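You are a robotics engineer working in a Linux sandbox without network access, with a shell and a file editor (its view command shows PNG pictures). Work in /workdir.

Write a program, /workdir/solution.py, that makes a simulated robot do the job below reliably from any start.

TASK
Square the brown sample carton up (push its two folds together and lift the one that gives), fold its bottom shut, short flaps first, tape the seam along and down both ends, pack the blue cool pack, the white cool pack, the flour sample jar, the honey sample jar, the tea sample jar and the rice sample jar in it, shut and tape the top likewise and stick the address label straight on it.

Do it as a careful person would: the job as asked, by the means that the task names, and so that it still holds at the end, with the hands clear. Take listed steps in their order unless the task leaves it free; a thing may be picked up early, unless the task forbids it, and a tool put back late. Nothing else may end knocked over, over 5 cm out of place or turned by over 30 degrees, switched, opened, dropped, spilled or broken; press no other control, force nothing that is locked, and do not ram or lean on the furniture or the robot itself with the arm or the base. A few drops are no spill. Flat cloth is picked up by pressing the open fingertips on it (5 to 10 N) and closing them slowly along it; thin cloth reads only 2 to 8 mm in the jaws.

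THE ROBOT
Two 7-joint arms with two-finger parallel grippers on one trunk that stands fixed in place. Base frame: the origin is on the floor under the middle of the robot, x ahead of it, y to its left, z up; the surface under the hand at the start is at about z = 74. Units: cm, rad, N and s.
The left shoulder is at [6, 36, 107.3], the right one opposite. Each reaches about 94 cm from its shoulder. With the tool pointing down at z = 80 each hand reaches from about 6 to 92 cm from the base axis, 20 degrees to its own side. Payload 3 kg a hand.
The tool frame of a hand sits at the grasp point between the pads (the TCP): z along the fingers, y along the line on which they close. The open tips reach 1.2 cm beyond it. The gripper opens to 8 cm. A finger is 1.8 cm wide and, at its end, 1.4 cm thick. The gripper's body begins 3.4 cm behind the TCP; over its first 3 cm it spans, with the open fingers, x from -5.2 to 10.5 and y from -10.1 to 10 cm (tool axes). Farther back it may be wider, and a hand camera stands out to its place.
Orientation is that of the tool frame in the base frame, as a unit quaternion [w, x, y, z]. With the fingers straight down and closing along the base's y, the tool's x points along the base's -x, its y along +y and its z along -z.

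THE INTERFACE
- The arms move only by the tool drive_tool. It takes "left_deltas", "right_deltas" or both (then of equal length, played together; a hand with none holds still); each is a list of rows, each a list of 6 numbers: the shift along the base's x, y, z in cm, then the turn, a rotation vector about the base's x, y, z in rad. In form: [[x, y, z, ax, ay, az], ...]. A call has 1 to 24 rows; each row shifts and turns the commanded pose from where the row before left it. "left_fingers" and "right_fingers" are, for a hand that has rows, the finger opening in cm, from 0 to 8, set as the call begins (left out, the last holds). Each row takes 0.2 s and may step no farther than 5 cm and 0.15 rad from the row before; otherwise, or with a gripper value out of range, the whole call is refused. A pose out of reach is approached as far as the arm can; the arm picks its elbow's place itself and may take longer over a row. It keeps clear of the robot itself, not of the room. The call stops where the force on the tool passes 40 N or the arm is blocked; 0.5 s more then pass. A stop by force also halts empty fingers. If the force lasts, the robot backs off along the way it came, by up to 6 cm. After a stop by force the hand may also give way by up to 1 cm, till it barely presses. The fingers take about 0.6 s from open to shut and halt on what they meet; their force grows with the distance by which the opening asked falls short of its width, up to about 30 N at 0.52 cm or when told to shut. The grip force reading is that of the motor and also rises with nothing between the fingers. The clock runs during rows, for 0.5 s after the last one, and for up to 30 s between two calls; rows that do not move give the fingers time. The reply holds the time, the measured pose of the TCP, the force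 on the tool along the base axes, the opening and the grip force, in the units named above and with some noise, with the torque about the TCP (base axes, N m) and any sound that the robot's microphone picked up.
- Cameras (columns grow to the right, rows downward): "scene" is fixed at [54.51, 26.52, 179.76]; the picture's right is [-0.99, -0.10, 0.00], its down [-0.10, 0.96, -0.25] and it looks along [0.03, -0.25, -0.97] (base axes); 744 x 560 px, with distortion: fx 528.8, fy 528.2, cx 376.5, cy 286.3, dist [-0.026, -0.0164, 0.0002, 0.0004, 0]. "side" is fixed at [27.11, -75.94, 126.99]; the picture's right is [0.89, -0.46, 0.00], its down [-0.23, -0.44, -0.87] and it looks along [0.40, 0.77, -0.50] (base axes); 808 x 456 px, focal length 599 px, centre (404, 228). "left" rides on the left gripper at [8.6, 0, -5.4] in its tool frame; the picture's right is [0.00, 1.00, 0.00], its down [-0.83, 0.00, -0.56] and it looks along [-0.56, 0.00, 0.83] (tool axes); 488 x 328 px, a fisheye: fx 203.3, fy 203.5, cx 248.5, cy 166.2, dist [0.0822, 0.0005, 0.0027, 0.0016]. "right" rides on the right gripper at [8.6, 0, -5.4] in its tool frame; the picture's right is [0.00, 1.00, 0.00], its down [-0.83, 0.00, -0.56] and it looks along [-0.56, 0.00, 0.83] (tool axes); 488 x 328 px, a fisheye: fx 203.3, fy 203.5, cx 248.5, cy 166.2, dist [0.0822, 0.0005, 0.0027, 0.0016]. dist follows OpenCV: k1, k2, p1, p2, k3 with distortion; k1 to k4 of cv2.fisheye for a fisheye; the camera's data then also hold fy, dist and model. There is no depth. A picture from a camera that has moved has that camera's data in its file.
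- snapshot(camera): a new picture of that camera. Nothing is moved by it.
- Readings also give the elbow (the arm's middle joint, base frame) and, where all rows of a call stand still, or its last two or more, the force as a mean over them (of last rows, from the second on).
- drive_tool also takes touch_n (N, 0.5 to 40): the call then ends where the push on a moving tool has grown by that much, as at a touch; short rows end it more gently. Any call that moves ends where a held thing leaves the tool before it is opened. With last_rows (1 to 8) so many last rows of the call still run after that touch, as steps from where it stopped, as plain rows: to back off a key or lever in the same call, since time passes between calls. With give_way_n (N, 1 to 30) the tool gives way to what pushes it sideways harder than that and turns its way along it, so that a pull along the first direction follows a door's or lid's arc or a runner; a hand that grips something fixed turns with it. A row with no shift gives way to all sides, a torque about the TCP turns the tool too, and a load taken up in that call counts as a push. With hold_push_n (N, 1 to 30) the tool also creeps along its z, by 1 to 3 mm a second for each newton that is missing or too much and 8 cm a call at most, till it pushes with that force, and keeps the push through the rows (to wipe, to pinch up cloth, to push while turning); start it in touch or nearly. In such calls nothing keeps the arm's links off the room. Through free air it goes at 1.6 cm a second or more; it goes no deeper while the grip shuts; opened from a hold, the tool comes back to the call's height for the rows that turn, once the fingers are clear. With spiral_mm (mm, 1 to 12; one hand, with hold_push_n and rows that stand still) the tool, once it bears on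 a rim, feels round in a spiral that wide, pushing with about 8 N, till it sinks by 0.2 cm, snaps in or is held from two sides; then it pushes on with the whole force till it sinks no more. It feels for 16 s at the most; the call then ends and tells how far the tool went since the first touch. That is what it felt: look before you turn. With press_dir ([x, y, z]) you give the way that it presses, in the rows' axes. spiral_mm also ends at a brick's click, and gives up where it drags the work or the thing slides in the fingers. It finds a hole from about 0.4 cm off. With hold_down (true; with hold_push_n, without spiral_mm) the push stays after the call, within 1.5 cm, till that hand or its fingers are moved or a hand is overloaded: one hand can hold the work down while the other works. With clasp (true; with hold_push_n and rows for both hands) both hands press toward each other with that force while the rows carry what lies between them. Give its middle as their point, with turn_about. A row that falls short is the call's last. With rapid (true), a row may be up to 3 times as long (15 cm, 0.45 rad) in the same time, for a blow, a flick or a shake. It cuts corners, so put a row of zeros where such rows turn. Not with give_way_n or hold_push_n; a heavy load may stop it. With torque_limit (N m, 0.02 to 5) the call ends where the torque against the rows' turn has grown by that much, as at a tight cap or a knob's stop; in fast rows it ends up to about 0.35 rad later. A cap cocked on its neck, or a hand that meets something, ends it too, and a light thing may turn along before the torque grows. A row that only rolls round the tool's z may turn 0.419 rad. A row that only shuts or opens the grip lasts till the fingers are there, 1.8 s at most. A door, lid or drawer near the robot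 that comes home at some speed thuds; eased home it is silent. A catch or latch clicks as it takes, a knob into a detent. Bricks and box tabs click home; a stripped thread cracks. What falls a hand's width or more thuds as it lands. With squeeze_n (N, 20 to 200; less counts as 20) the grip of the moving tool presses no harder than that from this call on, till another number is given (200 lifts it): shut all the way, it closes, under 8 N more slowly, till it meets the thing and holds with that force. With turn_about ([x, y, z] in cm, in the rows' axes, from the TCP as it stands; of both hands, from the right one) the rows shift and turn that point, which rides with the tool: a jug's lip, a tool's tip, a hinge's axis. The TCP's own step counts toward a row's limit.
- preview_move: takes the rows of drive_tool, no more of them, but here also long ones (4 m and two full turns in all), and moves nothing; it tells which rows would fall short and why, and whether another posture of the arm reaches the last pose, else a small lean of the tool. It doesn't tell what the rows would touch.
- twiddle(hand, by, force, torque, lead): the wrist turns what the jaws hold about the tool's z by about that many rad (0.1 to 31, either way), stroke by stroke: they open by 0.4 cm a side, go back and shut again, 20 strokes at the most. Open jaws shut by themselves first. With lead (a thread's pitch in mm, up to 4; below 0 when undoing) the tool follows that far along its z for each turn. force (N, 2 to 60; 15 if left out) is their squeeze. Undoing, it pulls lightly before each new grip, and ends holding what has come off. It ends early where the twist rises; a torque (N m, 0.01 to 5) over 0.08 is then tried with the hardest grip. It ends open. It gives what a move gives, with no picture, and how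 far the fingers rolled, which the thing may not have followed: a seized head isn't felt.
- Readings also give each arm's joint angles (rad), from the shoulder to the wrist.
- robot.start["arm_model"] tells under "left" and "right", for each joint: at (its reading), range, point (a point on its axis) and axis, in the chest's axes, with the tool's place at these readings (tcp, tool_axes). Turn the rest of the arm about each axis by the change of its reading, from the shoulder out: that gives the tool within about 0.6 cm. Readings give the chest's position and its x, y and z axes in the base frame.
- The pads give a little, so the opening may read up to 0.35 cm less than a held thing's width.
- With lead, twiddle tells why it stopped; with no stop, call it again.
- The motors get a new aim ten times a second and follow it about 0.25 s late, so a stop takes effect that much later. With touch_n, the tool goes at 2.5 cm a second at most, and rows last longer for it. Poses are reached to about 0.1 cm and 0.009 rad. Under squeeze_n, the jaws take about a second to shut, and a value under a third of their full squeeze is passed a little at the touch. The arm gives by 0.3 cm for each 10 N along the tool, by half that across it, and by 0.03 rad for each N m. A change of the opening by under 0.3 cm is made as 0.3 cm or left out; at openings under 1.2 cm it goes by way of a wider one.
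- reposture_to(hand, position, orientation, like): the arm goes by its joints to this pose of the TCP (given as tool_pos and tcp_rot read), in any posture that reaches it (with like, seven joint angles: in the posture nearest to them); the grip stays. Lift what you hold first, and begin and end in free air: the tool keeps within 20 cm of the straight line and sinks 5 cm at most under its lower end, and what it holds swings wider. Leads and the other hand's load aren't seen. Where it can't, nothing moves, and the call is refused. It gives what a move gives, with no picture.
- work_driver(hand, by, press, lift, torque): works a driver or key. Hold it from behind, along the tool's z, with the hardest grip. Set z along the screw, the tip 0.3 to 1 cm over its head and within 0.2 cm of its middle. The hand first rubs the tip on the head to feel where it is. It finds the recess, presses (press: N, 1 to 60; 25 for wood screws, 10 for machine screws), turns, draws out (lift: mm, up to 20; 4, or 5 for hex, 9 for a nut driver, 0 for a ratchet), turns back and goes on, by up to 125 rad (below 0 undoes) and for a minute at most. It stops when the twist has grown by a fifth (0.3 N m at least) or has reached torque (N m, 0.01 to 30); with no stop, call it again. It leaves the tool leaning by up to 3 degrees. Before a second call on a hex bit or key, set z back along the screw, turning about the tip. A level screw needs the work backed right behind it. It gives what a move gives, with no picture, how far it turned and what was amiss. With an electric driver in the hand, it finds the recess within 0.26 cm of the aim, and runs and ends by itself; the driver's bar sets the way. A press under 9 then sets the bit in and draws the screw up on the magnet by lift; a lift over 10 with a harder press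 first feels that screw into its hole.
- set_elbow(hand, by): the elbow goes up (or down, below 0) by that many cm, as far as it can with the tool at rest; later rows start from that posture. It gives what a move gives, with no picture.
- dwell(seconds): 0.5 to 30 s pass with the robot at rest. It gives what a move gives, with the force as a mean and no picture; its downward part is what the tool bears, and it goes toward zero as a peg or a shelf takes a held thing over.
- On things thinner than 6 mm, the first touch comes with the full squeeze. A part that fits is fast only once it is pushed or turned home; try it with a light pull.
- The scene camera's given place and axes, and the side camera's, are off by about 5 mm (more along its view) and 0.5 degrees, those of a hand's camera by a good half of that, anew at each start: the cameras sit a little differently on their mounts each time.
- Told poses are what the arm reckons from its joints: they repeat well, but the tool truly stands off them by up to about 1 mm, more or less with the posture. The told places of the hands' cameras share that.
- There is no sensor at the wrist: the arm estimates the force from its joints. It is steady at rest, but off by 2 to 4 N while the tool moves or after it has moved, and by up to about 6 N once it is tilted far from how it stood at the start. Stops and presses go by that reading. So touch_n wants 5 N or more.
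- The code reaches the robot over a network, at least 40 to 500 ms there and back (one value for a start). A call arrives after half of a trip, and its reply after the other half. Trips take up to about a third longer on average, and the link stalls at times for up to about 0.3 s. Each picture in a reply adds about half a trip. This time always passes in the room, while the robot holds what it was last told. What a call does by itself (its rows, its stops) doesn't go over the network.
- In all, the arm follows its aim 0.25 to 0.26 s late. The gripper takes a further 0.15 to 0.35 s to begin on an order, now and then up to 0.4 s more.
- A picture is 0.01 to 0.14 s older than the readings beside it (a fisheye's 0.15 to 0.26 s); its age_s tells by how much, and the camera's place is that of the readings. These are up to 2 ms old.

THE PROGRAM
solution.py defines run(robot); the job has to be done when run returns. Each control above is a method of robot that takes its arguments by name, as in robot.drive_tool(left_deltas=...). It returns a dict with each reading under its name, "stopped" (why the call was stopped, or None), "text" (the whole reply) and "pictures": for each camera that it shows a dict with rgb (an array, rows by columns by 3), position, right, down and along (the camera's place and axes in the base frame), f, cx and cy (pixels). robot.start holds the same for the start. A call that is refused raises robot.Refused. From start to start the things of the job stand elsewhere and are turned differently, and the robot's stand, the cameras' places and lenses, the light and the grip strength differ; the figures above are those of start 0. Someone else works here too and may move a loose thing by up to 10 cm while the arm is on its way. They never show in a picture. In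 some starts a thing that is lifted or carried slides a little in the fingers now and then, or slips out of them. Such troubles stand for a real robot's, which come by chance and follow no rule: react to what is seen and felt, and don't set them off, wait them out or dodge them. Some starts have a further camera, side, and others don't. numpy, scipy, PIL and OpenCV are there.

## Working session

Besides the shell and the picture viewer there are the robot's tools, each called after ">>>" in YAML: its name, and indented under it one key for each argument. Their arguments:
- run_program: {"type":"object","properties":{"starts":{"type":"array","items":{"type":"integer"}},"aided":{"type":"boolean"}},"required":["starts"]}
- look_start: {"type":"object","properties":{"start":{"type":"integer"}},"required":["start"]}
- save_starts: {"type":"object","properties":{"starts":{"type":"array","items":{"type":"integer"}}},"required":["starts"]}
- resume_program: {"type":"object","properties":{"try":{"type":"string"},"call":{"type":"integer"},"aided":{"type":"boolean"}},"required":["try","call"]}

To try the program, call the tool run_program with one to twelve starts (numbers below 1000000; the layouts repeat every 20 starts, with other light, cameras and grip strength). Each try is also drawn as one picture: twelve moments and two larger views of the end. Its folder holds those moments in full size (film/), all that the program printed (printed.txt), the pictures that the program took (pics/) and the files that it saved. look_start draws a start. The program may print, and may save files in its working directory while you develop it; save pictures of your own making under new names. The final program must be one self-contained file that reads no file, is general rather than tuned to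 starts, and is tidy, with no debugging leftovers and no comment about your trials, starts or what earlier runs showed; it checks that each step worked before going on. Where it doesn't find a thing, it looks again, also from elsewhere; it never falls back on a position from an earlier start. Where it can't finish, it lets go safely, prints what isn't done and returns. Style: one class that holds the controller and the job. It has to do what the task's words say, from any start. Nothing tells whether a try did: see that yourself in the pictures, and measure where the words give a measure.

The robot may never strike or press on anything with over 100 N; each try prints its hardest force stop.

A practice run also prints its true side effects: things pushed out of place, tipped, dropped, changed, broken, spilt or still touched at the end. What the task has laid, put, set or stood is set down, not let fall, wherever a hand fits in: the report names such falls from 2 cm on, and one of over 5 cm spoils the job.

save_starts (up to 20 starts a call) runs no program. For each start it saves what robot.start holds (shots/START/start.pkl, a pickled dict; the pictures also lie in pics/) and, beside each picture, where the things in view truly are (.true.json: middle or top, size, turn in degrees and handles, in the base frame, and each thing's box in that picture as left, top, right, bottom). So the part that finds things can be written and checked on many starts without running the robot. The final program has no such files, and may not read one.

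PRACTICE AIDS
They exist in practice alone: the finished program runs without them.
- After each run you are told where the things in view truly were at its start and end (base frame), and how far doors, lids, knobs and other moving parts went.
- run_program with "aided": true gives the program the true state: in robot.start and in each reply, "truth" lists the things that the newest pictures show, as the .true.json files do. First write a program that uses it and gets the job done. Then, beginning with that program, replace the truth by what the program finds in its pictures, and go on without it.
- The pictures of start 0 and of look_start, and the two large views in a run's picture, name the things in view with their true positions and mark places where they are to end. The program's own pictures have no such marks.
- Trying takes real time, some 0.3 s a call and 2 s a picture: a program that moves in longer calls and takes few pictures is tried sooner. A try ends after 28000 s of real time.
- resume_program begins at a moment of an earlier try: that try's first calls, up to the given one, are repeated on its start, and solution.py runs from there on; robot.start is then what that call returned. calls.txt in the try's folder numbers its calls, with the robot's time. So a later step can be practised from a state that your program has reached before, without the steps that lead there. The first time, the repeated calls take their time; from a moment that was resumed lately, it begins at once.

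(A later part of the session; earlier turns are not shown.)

```bash
cd /workdir/dev; cat b; wc -l src/*.py; awk 'length>120{print FILENAME":"FNR": "$0}' src/[0-6]*.py | grep -v self.note
```

```text
#!/usr/bin/env python3
"""build solution.py: ./b [final] [notruth] [from=RUN:STAGE] [until=STAGE] [check=a,b] [x=extra.py]"""
import re, sys, glob, base64, pickle, py_compile
a = dict((x.split('=', 1) + [1])[:2] for x in sys.argv[1:])
fs = sorted(glob.glob('/workdir/dev/src/*.py')); num = lambda f: int(f.split('/')[-1][:2])
src = ''.join(open(f).read() for f in fs if num(f) < 80)
if 'final' in a: src = re.sub(r'(?m)^ +self\.note\(.*\n', '', src).rstrip() + '\n\n\ndef run(robot):\n    Packer(robot).run()\n'
else:
    cfg = {k: a[k] for k in ('until',) if k in a}; cfg['check'] = a.get('check', '').split(',')
    if 'rows' in a: cfg['rows'] = int(a['rows'])
    if 'budget' in a: cfg['budget'] = int(a['budget'])
    if 'from' in a:
        r, st = a['from'].split(':'); d = glob.glob(f'/workdir/runs/{r}*')[0]; raw = open(f'{d}/state_{st}.pkl', 'rb').read()
        cfg['state'] = base64.b64encode(raw).decode(); print('resume', d.split('/')[-1], 'call', pickle.loads(raw).get('n', 0))
    src += f'\nCFG = {cfg!r}\n' + open('/workdir/dev/src/80_dev.py').read()
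    if 'notruth' not in a: src += open('/workdir/dev/src/82_truth.py').read()
    if 'x' in a: src += open('/workdir/dev/' + a['x']).read()
    src += open('/workdir/dev/src/89_run.py').read()
open('/workdir/solution.py', 'w').write(src); py_compile.compile('/workdir/solution.py', doraise=True)
  112 src/00_head.py
  230 src/10_ctl.py
   68 src/15_cam.py
  240 src/17_fit.py
  511 src/30_work.py
  237 src/40_pack.py
   95 src/50_label.py
   56 src/60_job.py
  105 src/80_dev.py
   16 src/82_truth.py
    2 src/89_run.py
 1672 total
src/10_ctl.py:50:         """Drives the hands through equally many poses; None in a pose keeps that part. Tells whether a touch ended it."""
src/10_ctl.py:174:         for point, axis, change in zip(np.array(model['point']), np.array(model['axis']), joints - np.array(model['at'])):
src/10_ctl.py:189:         self.go(hand, *[(self.in_reach(hand, *p[:2], min(z, most)), axes) for most in (HIGH, p[2] + 8)], step=3, turn=.1)
src/17_fit.py:37:         """Finds, from guesses on, the x, y and heading at which convex parts fit their likenesses best, and how well."""
src/17_fit.py:63:         return [p for p in places if self.edge + 1 < p[0] < (95 if p[1] > 15 else min(self.back, 95)) and p[1] < self.wall][:6]
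src/17_fit.py:101:                 found.append((1 - least - .1 * (tilt == 180), vec(*self.place(chart, cell + (row, column) - 10, guess[2])[:2], yaw), tilt))
src/17_fit.py:210:         self.tape_place = vec(x, LANE + np.interp(x, [48.5, 58], [10, 0]), TABLE)  # the gun has to pass the right shoulder
src/17_fit.py:230:             fits = [self.fit(chart, [(self.likeness(chart, 'brown'), body)], guesses) for chart in map(self.chart, pictures)]
src/30_work.py:109:                 angle = 180 - np.degrees(np.arcsin(min(1, (edge(self.pose('right'))[2] - base + .35 * cos(angle)) / 17)))
src/30_work.py:253:         self.both([(pincher(0, 10, 10), holder(-1.2, 16)), (pincher(0, 5), holder(-1.2, 5))], grip={'left': 4, 'right': 8})
src/30_work.py:359:         if self.middle is not None and self.room(self.underside(*self.on_handle(place), 6), [self.carton_body(0)]) < 1.5:
src/30_work.py:395:         return self.with_gun(vec(self.middle[0] - 5, -53, 79.8 + .08 * roll), rot(self.along, roll) @ frame(-Z, -self.along))
src/30_work.py:486:         """The stretches of the seam that show no tape in the pictures from before and behind. Tape is redder than card."""
src/40_pack.py:41:             p = vec(x, y, 76.4 if tilt else 77.8) if 'jar' in name else vec(x, y, 77.8 if tilt else 76.1) + .9 * heading(way)
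src/40_pack.py:127:         place = max((vec(6, 36, way + turn) + reach * heading(way) for reach in range(42, 57, 2) for way in range(-48, 1, 4)
src/40_pack.py:136:         self.go('left', (p - 3 * axes[:, 2] + 2 * Z, None), (p + 18 * Z, None), (p + 29 * Z, frame(-Z, heading(place[2]))))
src/40_pack.py:143:         rgb = cv2.GaussianBlur(self.colours(picture, self.at(0, 0, 77.5) + along * self.along + across * self.across), (0, 0), 1)
src/40_pack.py:208:         stacked = self.go('left', self.inside(lane, spot, low + 2), self.inside(lane, spot, low + .5), step=.5, touch_n=10)
src/40_pack.py:217:         self.go('left', self.inside(lane, 0, 84), self.inside(lane, 0, 86, True), self.inside(lane, 0, 100, True), step=3)
src/40_pack.py:226:         blocked = self.go('left', self.inside(lane, behind, z), self.inside(lane, rim - np.sign(rim) * (opening / 2 + 1.4), z),
```

```bash
cd /workdir/dev; cat src/00_head.py src/10_ctl.py
```

```text
"""Erects a flat carton, tapes its bottom, packs it, tapes its top and labels it. Units: cm, degrees, N."""
from contextlib import suppress

import cv2
import numpy as np
from scipy import ndimage, optimize, stats
from scipy.spatial.transform import Rotation

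X, Y, Z = np.eye(3)
HANDS = ('left', 'right')
ROWS = 24                       # the most that one call takes
TABLE, LOW, HIGH = 74, 87, 106  # height of the table top, of a hand clear of the loose things, of the carton too
LONG, SHORT = 12.2, 8.7         # from the carton's middle to the middle of an end wall, of a side wall
CARD, FLAP = .35, 8.6           # the card's thickness, a flap's length
END, SIDE = LONG + CARD / 2, SHORT + CARD / 2
BOTTOM_UP, TOP_UP = 92.9, 84.6  # height of the shut face with the carton upside down, upright
LANE, PARK = -20, -66           # y at which the carton is worked on, at which the tape gun waits
WORK, TAPE = 90, 20             # heading of the carton's long axis for packing, for taping
PACKING = (  # thing, lane, where along the carton it is set down, where its rim is then shoved to
    ('blue cool pack', -1, 2.5, 6.7), ('white cool pack', -1, -1.75, -6.7), ('flour sample jar', 1, 2.5, 7.15),
    ('honey sample jar', 1, 2.5, 2.5), ('tea sample jar', 1, -1.7, 0), ('rice sample jar', -1, 0, 0))
TINTS = {'brown': ((.26, .01, -.27), 16), 'orange': ((.52, 0, -.52), 12), 'red': ((.7, -.32, -.38), 12),
         'yellow': ((.47, .2, -.67), 9), 'green': ((-.36, .44, -.08), 22), 'blue': ((-.3, -.02, .32), 20)}
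WHITES = {'white': 1, 'pale': .9}  # brightness against the table's from which on a thing counts as such
CHART, CELL = ((14, 112), (-84, 66)), .2  # the stretch of the table top that is charted, and how finely


def vec(*values):
    return np.array(values, float)


def unit(v):
    return np.asarray(v, float) / np.linalg.norm(v)


def sin(deg):
    return np.sin(np.radians(deg))


def cos(deg):
    return np.cos(np.radians(deg))


def rot(axis, deg):
    return Rotation.from_rotvec(unit(axis) * np.radians(deg)).as_matrix()


def heading(deg):
    return vec(cos(deg), sin(deg), 0)


def bearing(v):
    return float(np.degrees(np.arctan2(v[1], v[0])))


def frame(z, x):
    """The tool's axes with the fingers along z and the camera's side toward x."""
    z = unit(z)
    x = unit(x - z * (x @ z))
    return np.column_stack([x, np.cross(z, x), z])


def leaning(side, deg, camera):
    """The tool's axes with the fingers down and the wrist leaning toward a side."""
    return frame(-Z * cos(deg) - side * sin(deg), camera)


def block(x, y, low, high):
    """The corners of a block of these half lengths, between two heights."""
    return np.array([(i * x, j * y, z) for i in (-1, 1) for j in (-1, 1) for z in (low, high)])


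def drum(radius, low, high):
    return np.array([radius * heading(angle) + z * Z for angle in range(0, 360, 20) for z in (low, high)])


def placed(points, pose):
    """The points of a shape that stands at x, y and heading."""
    return points @ np.array([heading(pose[2]), heading(pose[2] + 90), Z]) + vec(*pose[:2], 0)


LID, PACK, PACK_ON_EDGE = drum(2.3, 76.9, 78.1), block(4.25, 2.5, 75, 76.4), block(4.25, 1.2, 75, 79)
THINGS = {  # how well it has to fit, the headings to try, then the convex parts with their colours
    'flat carton': (.42, range(-90, 90, 15), ('brown', block(13.6, 20.55, 74.2, 75))),
    'tape gun': (.33, range(0, 360, 10), ('red', drum(3.3, 79.8, 79.8)), ('orange', drum(5.35, 74.6, 79.5)),
                 ('red', block(6.25, 1.1, 75.2, 78.6) - (12.8, 2.83, 0))),
    'label': (.45, range(-40, 41, 20), ('white', block(3.3, 3.8, 81.5, 81.5) + 1.65 * X),
              ('black', block(5.9, 6, 74.3, 81.4) + 3.35 * X)),
    'blue cool pack': (.35, range(0, 180, 20), ('blue', PACK)),
    'white cool pack': (.44, range(0, 180, 20), ('pale', PACK)),
    'flour sample jar': (.4, [0], ('red', LID)),
    'honey sample jar': (.37, [0], ('yellow', LID)),
    'tea sample jar': (.37, [0], ('green', LID)),
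    'rice sample jar': (.46, [0], ('black', LID)),
}
FEEDER = np.vstack([block(6.3, 6.3, 74, 81.5) + 3.35 * X, block(5.2, 4.1, 81.5, 81.5)])
GUN = np.vstack([drum(5.8, 74, 80), block(15.8, 1.8, 74, 80) - (3.7, 4.4, 0)])
BODIES = {'label': FEEDER, 'tape gun': GUN, 'flat carton': block(13.6, 20.55, 74, 75.2),
          **{name: drum(2.4, 74, 78.1) if 'jar' in name else block(4.25, 2.5, 74, 76.4) for name, *_ in PACKING}}
PALM = np.array([(x, y, -3.4) for x in (-2.2, 2.2) for y in np.linspace(-10.1, 10.1, 9)]  # the hand's underside
                + [(x, y, z) for x, z in ((-5.2, -4.5), (7.7, -4.9), (10.5, -4.9)) for y in (-1.8, 1.8)])
WRIST = drum(6.5, -15, -27)[::3]


class Trouble(Exception):
    """A step did not work."""


class Stuck(Exception):
    """A step did not work however often it was begun."""


class Packer:
    def __init__(self, robot):
        self.robot = robot
        self.now = robot.start
        self.aim = {hand: self.pose(hand) for hand in HANDS}
        self.arms, self.chest = robot.start['arm_model'], vec(*robot.start['chest position'])
        self.heard = ''
        self.mounts = {hand: 0 * X for hand in HANDS}  # how far the hands' cameras sit from their told places
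        self.edge, self.back, self.wall = 22, 112, 53
        self.work_place = self.tape_place = self.gun_home = self.gun_park = None
        self.places = {}  # x, y and heading of the things on the table
        self.fallen = {}  # things that have slipped, with the tilt at which they lie
        self.held = {}    # for a hand, its load and the pose in which it took that
        self.middle, self.yaw, self.level = None, WORK, BOTTOM_UP
        self.shape = None  # the carton's half length, half width and height while it is a plain block
        self.floor = None  # the colours in the open carton at the last look
        self.taped, self.label_side, self.label = False, 0, None
        self.gun_taken, self.gun_turn, self.gun_sunk, self.gun_reach = None, np.eye(3), 0, 0

    # ------------------------------------------------------------------ moving and feeling

    def pose(self, hand):
        w, x, y, z = self.now[hand + '_tcp_rot']
        return vec(*self.now[hand + '_tool_pos']), Rotation.from_quat([x, y, z, w]).as_matrix()

    def force(self, hand):
        return vec(*self.now[hand + '_force'])

    def width(self, hand):
        return self.now[hand + '_gripper_width']

    def call(self, name, **args):
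        """Uses one of the robot's controls, and keeps track of what is heard and of what slips from the hands."""
        try:
            reply = getattr(self.robot, name)(**args)
        except self.robot.Refused as refusal:
            raise Trouble(refusal) from None
        if 'left_tool_pos' in reply:
            self.now = reply
        self.heard += ''.join(line for line in reply['text'].splitlines() if line.startswith('heard'))
        for hand, (thing, *_) in list(self.held.items()):
            if f'{hand} hand): the held thing left' in reply['text'] or self.width(hand) < 1 and thing != 'label':
                del self.held[hand]
                if thing != 'label':
                    self.places[thing], self.fallen[thing] = vec(*self.pose(hand)[0][:2], self.places[thing][2]), 0
                raise Trouble(f'the {thing} has slipped')
        return reply

    def move(self, left=None, right=None, step=4., turn=.14, grip=None, roughly=False, **options):
        """Drives the hands through equally many poses; None in a pose keeps that part. Tells whether a touch ended it."""
        paths = {hand: path for hand, path in zip(HANDS, (left, right)) if path}
        rows, ends = {hand: [] for hand in paths}, {hand: [] for hand in paths}
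        last = dict(self.aim)
        for poses in zip(*paths.values()):
            legs = {}
            for hand, (p, axes) in zip(paths, poses):
                p0, axes0 = last[hand]
                last[hand] = (p0 if p is None else p, axes0 if axes is None else axes)
                legs[hand] = (p0, axes0, last[hand][0] - p0, Rotation.from_matrix(last[hand][1] @ axes0.T).as_rotvec())
            count = max(1, *(int(np.ceil(max(np.linalg.norm(shift) / step, np.linalg.norm(spin) / turn) - 1e-6))
                             for _, _, shift, spin in legs.values()))
            for hand, (p0, axes0, shift, spin) in legs.items():
                for k in range(1, count + 1):
                    rows[hand].append((np.r_[shift, spin] / count).tolist())
                    ends[hand].append((p0 + shift * k / count,
                                       Rotation.from_rotvec(spin * k / count).as_matrix() @ axes0))
        fingers = {hand + '_fingers': min(float(width), 8) for hand, width in (grip or {}).items()}
        for first in range(0, len(next(iter(rows.values()))), ROWS):
            reply = self.call('drive_tool', **{hand + '_deltas': rows[hand][first:first + ROWS] for hand in paths},
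                              **fingers, **options)
            for hand in paths:
                self.aim[hand] = ends[hand][first:first + ROWS][-1]
            short = 'out of reach' in reply['text'] and any(
                np.linalg.norm(self.aim[hand][0] - self.pose(hand)[0]) > .6 for hand in paths)
            if reply['stopped'] or 'out of reach' in reply['text']:
                self.aim.update({hand: self.pose(hand) for hand in (HANDS if reply['stopped'] else paths)})
            if 'as much as was asked' in (reply['stopped'] or ''):
                return True
            if reply['stopped'] or short and not roughly:
                raise Trouble(reply['stopped'] or 'a pose is out of reach')
        return False

    def go(self, hand, *poses, width=None, **options):
        return self.move(**{hand: poses}, grip=None if width is None else {hand: width}, **options)

    def shift(self, hand, by, **options):
        return self.go(hand, (self.aim[hand][0] + by, None), **options)

    def both(self, poses, **options):
        return self.move([pair[0] for pair in poses], [pair[1] for pair in poses], **options)

    def grip(self, hand, width, **options):
        self.go(hand, *[(None, None)] * 4, width=width, **options)
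        return self.width(hand)

    def wait(self, seconds):
        self.call('dwell', seconds=seconds)

    def press(self, hand, way, newtons, reach, stiffness=45., rest=None):
        """Moves along a way in short steps till the hand pushes that hard. Tells whether it meets something."""
        rest = self.force(hand) if rest is None else rest
        gone = 0
        for _ in range(int(reach / .08) + 1):
            lacking = newtons + (self.force(hand) - rest) @ way
            if lacking < 1 or gone >= reach:
                break
            step = float(np.clip(lacking / stiffness, .08, .4))
            self.go(hand, (self.aim[hand][0] + step * way, None), (None, None))
            gone += step
        return (rest - self.force(hand)) @ way > .7 * newtons

    def retire(self, *hands):
        """Lifts hands clear and takes them to the side."""
        rests = {hand: vec(48, 28 if hand == 'left' else -48, 110) for hand in hands}
        hands = [hand for hand in HANDS[::-1] if hand in rests and np.linalg.norm(self.aim[hand][0] - rests[hand]) > 1]
        if any(self.aim[hand][0][2] < 109 for hand in hands):
            self.move(**{hand: [self.rise(hand, 110)] for hand in hands}, roughly=True)
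        for hand in hands:
            self.carry(hand, rests[hand])

    def carry(self, hand, p, spin=180., pitch=0., height=HIGH):
        """Takes a hand over the table to a place, with the camera toward a heading and the elbow up.

        In a plain move the elbow would drift sideways as the wrist turns, and there is a wall beside it.
        """
        if self.aim[hand][0][2] < height - .5:
            self.go(hand, self.rise(hand, height), roughly=True)
        side = 1 if hand == 'left' else -1
        inward = np.arctan2(36 - side * p[1], p[0] - 6)
        self.swing(hand, self.in_reach(hand, *p[:2], max(p[2], height)), leaning(heading(spin), pitch, heading(spin)),
                   [inward, .2, 0, 2, 0, 1, inward + side * np.radians(spin - 180)])

    @staticmethod
    def in_reach(hand, x, y, z):
        """The place at that height and nearest to x and y that a hand reaches with its fingers down."""
        shoulder = vec(6, 36 if hand == 'left' else -36, z)
        offset = vec(x, y, z) - shoulder
        return shoulder + offset * min(1, np.sqrt(79.5 ** 2 - (z - 86) ** 2) / np.linalg.norm(offset))

    def posture(self, hand, p, axes, like):
        """Joint angles for a pose that are like the given ones, but keep the elbow off the wall.

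        Close to its shoulder the arm swings its elbow further out to whichever side it is on.
        """
        def misfit(joints):
            tcp, tool, outmost = self.arm(hand, joints)
            return np.r_[tcp - p, 30 * Rotation.from_matrix(tool @ axes.T).as_rotvec(), .2 * (joints - like),
                         max(outmost - bound, 0)]

        bound = np.interp(np.hypot(p[0] - 6, p[1] - 36), [28, 29.5], [38, self.wall - 4])
        low, high = np.array(self.arms[hand]['range']).T + [[.06], [-.06]]
        return optimize.least_squares(misfit, np.clip(like, low, high), bounds=(low, high), max_nfev=40).x

    def swing(self, hand, p, axes, like, splits=1):
        """Takes a hand to a pose by the arm's joints; in two legs, if the robot finds no way there in one."""
        joints = self.posture(hand, p, axes, like)
        try:
            reply = self.call('reposture_to', hand=hand, position=p.tolist(), like=joints.tolist(),
                              orientation=np.roll(Rotation.from_matrix(axes).as_quat(), 1).tolist())
        except Trouble as trouble:
            if not splits or 'no way' not in str(trouble):
                raise
            halfway = (joints + self.now[hand + '_joint angles']) / 2
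            self.swing(hand, (self.aim[hand][0] + p) / 2, self.arm(hand, halfway)[1], halfway, splits - 1)
            return self.swing(hand, p, axes, joints, splits - 1)
        self.aim[hand] = self.pose(hand)
        if reply['stopped']:
            raise Trouble(reply['stopped'])

    def arm(self, hand, joints):
        """The tool's place and axes at these joint angles, and the greatest y that the elbow's housing reaches."""
        model = self.arms[hand]
        turn, shift, hinges = np.eye(3), self.chest, []
        for point, axis, change in zip(np.array(model['point']), np.array(model['axis']), joints - np.array(model['at'])):
            hinges.append((turn @ point + shift, turn @ axis))
            turn = turn @ rot(axis, np.degrees(change))
            shift = hinges[-1][0] - turn @ point
        elbow, axis = hinges[3]
        return turn @ model['tcp'] + shift, turn @ np.array(model['tool_axes']).T, elbow[1] + 7.2 * abs(axis[1]) + 6.3

    def rise(self, hand, z):
        """The pose of a hand, raised to at least that height."""
        p, axes = self.aim[hand]
        return vec(p[0], p[1], max(p[2], z)), axes

    def set_down(self, hand, p, axes):
        """Lowers a hand's load toward a pose till it stands, and lets go of it."""
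        z = self.aim[hand][0][2]
        self.go(hand, *[(self.in_reach(hand, *p[:2], min(z, most)), axes) for most in (HIGH, p[2] + 8)], step=3, turn=.1)
        self.go(hand, (p, axes), step=.5, touch_n=14)
        self.grip(hand, self.width(hand) + 3)
        del self.held[hand]
        self.shift(hand, 20 * Z)

    def let_go(self):
        """Takes the hands off the work, and puts back what they carry unless it sticks to them."""
        self.aim = {hand: self.pose(hand) for hand in HANDS}
        self.wait(2)
        for hand in HANDS[::-1]:
            if hand not in self.held:
                self.grip(hand, max(self.width(hand), 2.5), roughly=True)
            fingers = self.aim[hand][1][:, 2]
            taping = hand == 'right' and hand in self.held and fingers[2] > -.5
            self.shift(hand, -(18 if taping else 3) * fingers, step=1.5, roughly=True)
        if self.aim['left'][0][1] < self.aim['right'][0][1]:  # the arms are crossed
            self.go('left', self.rise('left', self.level + 12), roughly=True)
            self.shift('left', 22 * Y, roughly=True)
        for hand in HANDS[::-1]:
            self.go(hand, self.rise(hand, HIGH), roughly=True)
        for hand, (name, p, axes) in list(self.held.items()):
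            if name != 'label':
                self.carry(hand, p, bearing(axes[:, 0]) % 360)
                self.set_down(hand, p, axes)
        self.retire(*HANDS)

    # ------------------------------------------------------------------ the carton's frame

    @property
    def along(self):
        """The carton's long axis, toward its left or far end."""
        return heading(self.yaw)

    @property
    def across(self):
        """The carton's short axis, toward its near or left side."""
        return heading(self.yaw + 90)

    def at(self, along, across, z):
        return vec(*self.middle[:2], z) + along * self.along + across * self.across
```

```bash
cd /workdir/dev; cat src/15_cam.py src/17_fit.py
```

```text
    # ------------------------------------------------------------------ seeing

    @staticmethod
    def pixels(picture, points):
        """Where points of the base frame lie in a picture; nan behind the camera."""
        offset = points - np.asarray(picture['position'])
        x, y, z = (offset @ np.asarray(picture[axis]) for axis in ('right', 'down', 'along'))
        k = picture.get('dist', np.zeros(5))
        if picture.get('model') == 'fisheye':
            radius = np.hypot(x, y) + 1e-9
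            angle = np.arctan2(radius, z)
            gain = angle * np.polyval([*k[3::-1], 1], angle ** 2) / radius
            u, v = x * gain, y * gain
        else:
            z = np.where(z > 1, z, np.nan)
            x, y = x / z, y / z
            square = np.where(x * x + y * y < 1.2, x * x + y * y, np.nan)
            gain = np.polyval([k[4], k[1], k[0], 1], square)
            u = x * gain + 2 * k[2] * x * y + k[3] * (square + 2 * x * x)
            v = y * gain + 2 * k[3] * x * y + k[2] * (square + 2 * y * y)
        return picture['f'] * u + picture['cx'], picture.get('fy', picture['f']) * v + picture['cy']

    def colours(self, picture, points):
        """The colours that a picture shows at a grid of points."""
        u, v = (np.nan_to_num(p, nan=-9).astype(np.float32) for p in self.pixels(picture, points))
        return cv2.remap(picture['rgb'], u, v, cv2.INTER_LINEAR).astype(np.float32) + 2

    def chart(self, picture):
        """The picture as it falls on the table top, with colours relative to the top's own.

        The chart's rows run along x and its columns along y.
        """
        x, y = np.meshgrid(*(np.arange(low, high, CELL) for low, high in CHART), indexing='ij')
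        u, v = (np.nan_to_num(p, nan=-9).astype(np.float32)
                for p in self.pixels(picture, np.dstack([x, y, np.full_like(x, TABLE)])))
        rows, columns = picture['rgb'].shape[:2]
        seen = (u > 1) & (u < columns - 2) & (v > 1) & (v < rows - 2)
        if picture.get('model') == 'fisheye':
            seen &= (v < .66 * rows) & (np.hypot(u - columns / 2, v - rows / 2) < .47 * columns)
        rgb = cv2.GaussianBlur(cv2.remap(picture['rgb'], u, v, cv2.INTER_CUBIC).astype(np.float32), (0, 0), .8) + 2
        light = rgb.mean(axis=2)
        tint = rgb / light[..., None]
        top = seen & (x > self.edge + 1) & (y > -75) & (y < self.wall - 1)
        grey = top & (np.abs(tint - 1).max(axis=2) < .16) & (light > 50)
        if grey.sum() < 500:
            raise Trouble('the table is not in view')
        own = np.median(tint[grey], axis=0)
        grey = top & (np.abs(tint - own).max(axis=2) < .05) & (light > .7 * np.median(light[grey]))
        coarse = np.where(grey, light, np.nan)[::10, ::10]
        nearest = ndimage.distance_transform_edt(np.isnan(coarse), return_distances=False, return_indices=True)
        ground = ndimage.gaussian_filter(ndimage.median_filter(coarse[tuple(nearest)], 11), 1.5)
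        rgb /= own * cv2.resize(ground, light.shape[::-1])[..., None]
        return {'eye': np.asarray(picture['position']), 'rgb': rgb, 'seen': seen}

    @staticmethod
    def cells(chart, points):
        """Where points of the base frame lie in a chart, as rows and columns."""
        eye = chart['eye']
        fallen = eye + (points - eye) * ((eye[2] - TABLE) / (eye[2] - points[..., 2]))[..., None]
        return (fallen[..., :2] - np.array(CHART)[:, 0]) / CELL

    @staticmethod
    def place(chart, cell, z):
        """The point at that height which lies at a row and column of a chart."""
        eye = chart['eye']
        fallen = vec(*(np.asarray(cell) * CELL + np.array(CHART)[:, 0]), TABLE)
        return eye + (fallen - eye) * (eye[2] - z) / (eye[2] - TABLE)

    @staticmethod
    def likeness(chart, colour):
        """How much each cell of a chart has that colour, from 0 to 1."""
        light = chart['rgb'].mean(axis=2)
        tint = chart['rgb'] / light[..., None] - 1
        strength = np.linalg.norm(tint, axis=2)
        if colour == 'any':
            like = np.clip(np.max([(strength - .05) / .07, (light - 1.1) / .15, (.7 - light) / .2], axis=0), 0, 1)
        elif colour in WHITES:
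            like = np.clip((light - WHITES[colour]) / .23, 0, 1) * np.clip((.3 - strength) / .1, 0, 1)
        elif colour == 'black':
            like = np.clip((.85 - light) / .35, 0, 1) * np.clip((.4 - strength) / .15, 0, 1)
        else:
            own, spread = vec(*TINTS[colour][0]), TINTS[colour][1]
            share = tint @ unit(own)
            off = np.degrees(np.arccos(np.clip(share / (strength + 1e-6), -1, 1)))
            like = np.clip(1.5 * share / np.linalg.norm(own) - .3, 0, 1) * np.clip(2 - off / spread, 0, 1)
        return np.where(chart['seen'], like, 0).astype(np.float32)

    def contrast(self, chart, like, corners, margin):
        """How well the outline of a convex body parts a colour from its surroundings, at most 1."""
        hull = cv2.convexHull(self.cells(chart, corners).astype(np.float32))[:, 0].astype(float)
        hull = np.vstack([hull, hull[:1]])
        sides = np.diff(hull, axis=0)
        lengths = np.linalg.norm(sides, axis=1) + 1e-9
        run = np.r_[0, np.cumsum(lengths)]
        marks = (np.arange(96) + .5) / 96 * run[-1]
        side = np.searchsorted(run, marks) - 1
        way = sides[side] / lengths[side, None]
        edge, outward = hull[side] + way * (marks - run[side])[:, None], way[:, ::-1] * (1, -1) * margin / CELL
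        inner, outer, *seen = (ndimage.map_coordinates(layer, (edge + k * outward).T, order=1)
                               for layer, k in ((like, -1), (like, 1), (chart['seen'], -2), (chart['seen'], 2)))
        seen = seen[0] & seen[1]
        return float(((inner - outer) * seen).sum() / max(seen.sum(), 60))

    def fit(self, chart, parts, guesses, margin=.4):
        """Finds, from guesses on, the x, y and heading at which convex parts fit their likenesses best, and how well."""
        def misfit(pose, stage):
            return -np.mean([self.contrast(chart, layers[stage], placed(corners, pose), widths[stage])
                             for layers, corners in blurred])

        size = max(np.linalg.norm(corners[:, :2], axis=1).max() for _, corners in parts)
        widths = max(2 * margin, size / 12), margin
        blurred = [([cv2.GaussianBlur(like, (0, 0), blur / CELL) for blur in (.75 * widths[0], margin / 2)], corners)
                   for like, corners in parts]
        found = []
        for pose in sorted(guesses, key=lambda guess: misfit(guess, 0))[:4]:
            for stage, width in enumerate(widths):
                simplex = pose + np.vstack([0 * X, np.diag([width, width, np.degrees(width / size)])])
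                best = optimize.minimize(misfit, pose, (stage,), 'Nelder-Mead', options={
                    'initial_simplex': simplex, 'xatol': .02, 'fatol': 1e-3, 'maxfev': 150})
                pose = best.x
            found.append((-best.fun, pose))
        return max(found, key=lambda pair: pair[0], default=(0, None))

    def patches(self, chart, like, part):
        """The middles of the most marked patches of a colour on the table that are about as large as a part."""
        small, radius = like[::2, ::2], np.ptp(part[:, :2], axis=0).mean() / 2
        inner, outer = (cv2.GaussianBlur(small, (0, 0), k * radius / CELL / 2) for k in (.5, 1.1))
        relief = inner - outer
        peaks = np.argwhere((relief == ndimage.maximum_filter(relief, int(radius / CELL / 2))) & (relief > .06))
        places = [self.place(chart, 2 * peak, part[:, 2].mean()) for peak in peaks[np.argsort(-relief[tuple(peaks.T)])]]
        return [p for p in places if self.edge + 1 < p[0] < (95 if p[1] > 15 else min(self.back, 95)) and p[1] < self.wall][:6]

    def blank(self, chart, like, corners):
        hull = cv2.convexHull(np.round(self.cells(chart, corners)[:, ::-1]).astype(np.int32))
        cv2.fillConvexPoly(like, hull, 0)

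    def sight(self, chart, name, near=False, shape=None):
        """How well a thing shows in a chart, and its x, y and heading; with near, only where it last was."""
        _, headings, *parts = THINGS[name]
        parts = [(self.likeness(chart, colour), corners if shape is None else shape) for colour, corners in parts]
        like, corners = parts[0]
        for other in {'label', 'tape gun'} & set(self.places) - {name}:
            self.blank(chart, like, placed(BODIES[other], self.places[other]))
        if self.middle is not None:
            self.blank(chart, like, self.carton_body(.5))
        if near:
            return self.fit(chart, parts, [self.places[name]])
        return self.fit(chart, parts, [vec(*(p - placed(corners.mean(axis=0), (0, 0, yaw)))[:2], yaw)
                                       for p in self.patches(chart, like, corners) for yaw in headings])

    def sight_fallen(self, chart, name):
        """How well a jar that may lie any way up shows in a chart, its x, y and heading, and its tilt."""
        lid, whole = (self.likeness(chart, colour) for colour in (THINGS[name][2][0], 'any'))
        lid = np.minimum(1.5 * lid, 1)
        whole = ndimage.grey_closing(np.maximum(whole, lid), 7)
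        for body in self.obstacles(name, margin=.5)[1:]:
            self.blank(chart, lid, body)
            self.blank(chart, whole, body)
        found = [(0, None, 0)]
        for guess in self.patches(chart, whole, BODIES[name]):
            cell = np.round(self.cells(chart, guess)).astype(int)
            windows = [cv2.getRectSubPix(like, (91, 91), cell[::-1].tolist()) for like in (lid, whole)]
            for tilt, yaw in [(0, 0), (180, 0)] + [(90, yaw) for yaw in range(0, 360, 12)]:
                masks = self.draw_jar(chart, guess, rot(Z, yaw) @ rot(Y, tilt))
                around = cv2.dilate(masks[1], np.ones((13, 13)))
                error = sum(weight * cv2.matchTemplate(window, mask, cv2.TM_SQDIFF, mask=around)
                            for window, mask, weight in zip(windows, masks, (1.5, 1))) / masks[1].sum()
                least, _, (column, row), _ = cv2.minMaxLoc(error)
                found.append((1 - least - .1 * (tilt == 180), vec(*self.place(chart, cell + (row, column) - 10, guess[2])[:2], yaw), tilt))
        return max(found, key=lambda option: option[0])

    def draw_jar(self, chart, middle, turn):
        """The cells round its middle in which a chart would show a jar's lid, and those of the whole jar."""
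        masks = np.zeros((2, 71, 71), np.float32)
        parts = [(drum(2.3, .85, 2.05) @ turn.T + middle, 1), (drum(2.15, -2.05, .85) @ turn.T + middle, 0)]
        for corners, lid in parts[::-1 if (chart['eye'] - middle) @ turn[:, 2] > 0 else 1]:
            cells = self.cells(chart, corners) - np.round(self.cells(chart, middle)) + 35
            for mask, value in zip(masks, (lid, 1)):
                cv2.fillConvexPoly(mask, cv2.convexHull(np.round(cells[:, ::-1]).astype(np.int32)), value)
        return masks

    def picture(self, camera):
        picture = self.call('snapshot', camera=camera)['pictures'][camera]
        return {**picture, 'position': picture['position'] + self.pose(camera)[1] @ self.mounts[camera]}

    def look(self, camera):
        return self.chart(self.picture(camera))

    def view(self, hand, x, y, z=112., spin=180):
        """The picture from a hand that is taken there."""
        p = self.in_reach(hand, x, y, z)
        self.carry(hand, p, spin)
        self.go(hand, (p, None), (None, None), (None, None), width=None if hand in self.held else 8)
        return self.picture(hand)

    def spot(self, name, *charts, near=False):
        """Notes where a thing is, if one of the charts shows it. Tells whether one does."""
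        least, tilt = THINGS[name][0], None
        if name in self.fallen and 'jar' in name:
            least, (score, place, tilt) = .37, self.sight_fallen(charts[0], name)
        elif name in self.fallen and 'pack' in name:
            score, place, tilt = max(((*self.sight(charts[0], name, near, shape), tilt)
                                      for shape, tilt in ((PACK, 0), (PACK_ON_EDGE, 90))), key=lambda option: option[0])
        else:
            score, place = max((self.sight(chart, name, near) for chart in charts), key=lambda option: option[0])
        self.note('spot', name, round(score, 2), place, tilt)
        if score > least:
            self.places[name] = place
            if tilt is not None:
                self.fallen[name] = tilt
        return score > least

    def search(self, name):
        """Looks for a thing all over the table, from one place after another. Tells whether it was found."""
        for hand, x, y in (('left', 58, 5), ('left', 40, 25), ('left', 62, 30), ('right', 40, -15), ('right', 66, -15),
                           ('right', 40, -50), ('right', 62, -50)):
            self.retire(*(other for other in HANDS if other != hand))
            if self.spot(name, self.chart(self.view(hand, x, y))):
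                return True
        return False

    def find(self, name, hand, height):
        """Where a thing is now, seen from close by."""
        for _ in range(4):
            x, y, _ = self.places[name]
            if self.spot(name, self.chart(self.view(hand, max(x - 4, 32), float(np.clip(y, -68, 38)), height))):
                if np.linalg.norm(self.places[name][:2] - (x, y)) < 4:
                    return self.places[name]
            elif not self.search(name):
                break
        raise Trouble(f'the {name} was not found')

    def calibrate(self):
        """Looks at a jar from opposite sides: half of the difference is how far the left camera sits off."""
        jars = [name for name in self.places if 'jar' in name]
        for name in sorted(jars, key=lambda name: np.linalg.norm(self.places[name][:2] - (56, 24))):
            x, y, _ = self.places[name]
            seen = [self.places[name] * (1, 1, 0) for spin in (0, 180)
                    if self.spot(name, self.chart(self.view('left', x, y, 95, spin)))]
            if len(seen) == 2 and np.linalg.norm(seen[0] - seen[1]) < 2.5:
                self.mounts['left'] = self.mounts['left'] + (seen[0] - seen[1]) / 2 @ self.pose('left')[1]
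                self.note('mount', self.mounts['left'])
                return

    def measure_table(self, charts):
        """Finds the table's near edge, the wall at its left and the foot of whatever stands at its back."""
        x, y = (np.arange(low, high, CELL) for low, high in CHART)
        edges, walls, feet = [(.06, self.edge)], [(.06, self.wall)], [self.back]
        for chart in charts:
            rgb = cv2.GaussianBlur(chart['rgb'], (0, 0), 2)
            seen = ndimage.binary_erosion(chart['seen'], iterations=8)
            steps = [np.linalg.norm(np.roll(rgb, 3, axis) - np.roll(rgb, -3, axis), axis=2) for axis in (0, 1)]
            edges += [(np.percentile(steps[0][row, seen[row]], 30), x[row]) for row in np.flatnonzero(x < 55)
                      if seen[row].sum() > 250]
            walls += [(np.percentile(steps[1][rows, column], 30), y[column]) for column in np.flatnonzero(y > 48)
                      if (rows := seen[:, column] & (x > 48)).sum() > 100]
            warm = ((rgb[..., 0] - rgb[..., 2]) / rgb.mean(axis=2) > .06).astype(np.float32) * seen
            for name, body in (('flat carton', block(15.5, 22.5, 74, 75)), ('tape gun', GUN), ('label', FEEDER)):
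                self.blank(chart, warm, placed(body, self.places[name]))
            warm = cv2.erode(warm, np.ones((10, 25), np.uint8))[:, (y > -32) & (y < -2)].any(axis=1)
            feet += list(x[warm & (x > self.places['flat carton'][0])][:1] - 1)
        self.edge, self.wall, self.back = max(edges)[1], max(walls)[1], min(feet)

    def survey(self):
        """Finds all things, and the places where there is room to work."""
        self.retire(*HANDS)
        charts = []
        for x in (36, 58):
            self.both([[(vec(x, y, 112), None) for y in (26, -30)]] * 3, grip={'left': 8, 'right': 8})
            charts += [self.look(hand) for hand in HANDS]
        for name in THINGS:
            if not self.spot(name, *charts) and not self.search(name):
                raise Trouble(f'the {name} was not found')
        self.measure_table(charts)
        self.note('table', self.edge, self.wall, self.back)
        self.work_place = vec(min(max(54, self.edge + 10), self.back - 12), LANE, TABLE)
        x = min(max(57, self.edge + 13), self.back - 17.5)
        self.tape_place = vec(x, LANE + np.interp(x, [48.5, 58], [10, 0]), TABLE)  # the gun has to pass the right shoulder
        self.gun_home = self.places['tape gun']
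        self.gun_park = vec(float(np.clip(self.gun_home[0], self.edge + 18, 68)), PARK + 2.83, 0)
        self.retire('right')
        self.calibrate()
        self.retire('left')

    def check_carton(self):
        """Looks at the carton from before and behind, which cancels the camera's errors. Gives the two pictures.

        Where the hands have put it is known better than it is seen, so its pose is mended only if it is clearly off.
        """
        body = block(*self.shape[:2], TABLE, self.shape[2])
        self.retire('left')
        for _ in range(3):
            x, y, z = self.at(0, 0, min(self.shape[2] + 24, 120))
            pictures = [self.view('right', *(vec(x, y, z) - 17 * heading(spin - 180)), spin)
                        for spin in (TAPE + 180, TAPE + 360)]
            guesses = [vec(x + i, y + j, self.yaw + turn) for i in range(-8, 9, 4) for j in range(-16, 17, 4)
                       for turn in (-40, -20, 0, 20, 40)]
            fits = [self.fit(chart, [(self.likeness(chart, 'brown'), body)], guesses) for chart in map(self.chart, pictures)]
            score, (*place, yaw) = (np.mean(values, axis=0) for values in zip(*fits))
            off = np.hypot(place[0] - x, place[1] - y)
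            self.note('carton', round(score, 2), vec(*place, yaw) - (x, y, self.yaw))
            if score > .3:
                if off > 1.3 or abs(yaw - self.yaw) > 4:
                    self.middle, self.yaw = vec(*place, TABLE), yaw
                if off < 4:
                    self.retire('right')
                    return pictures
        raise Trouble('the carton is not seen as it should stand')
```

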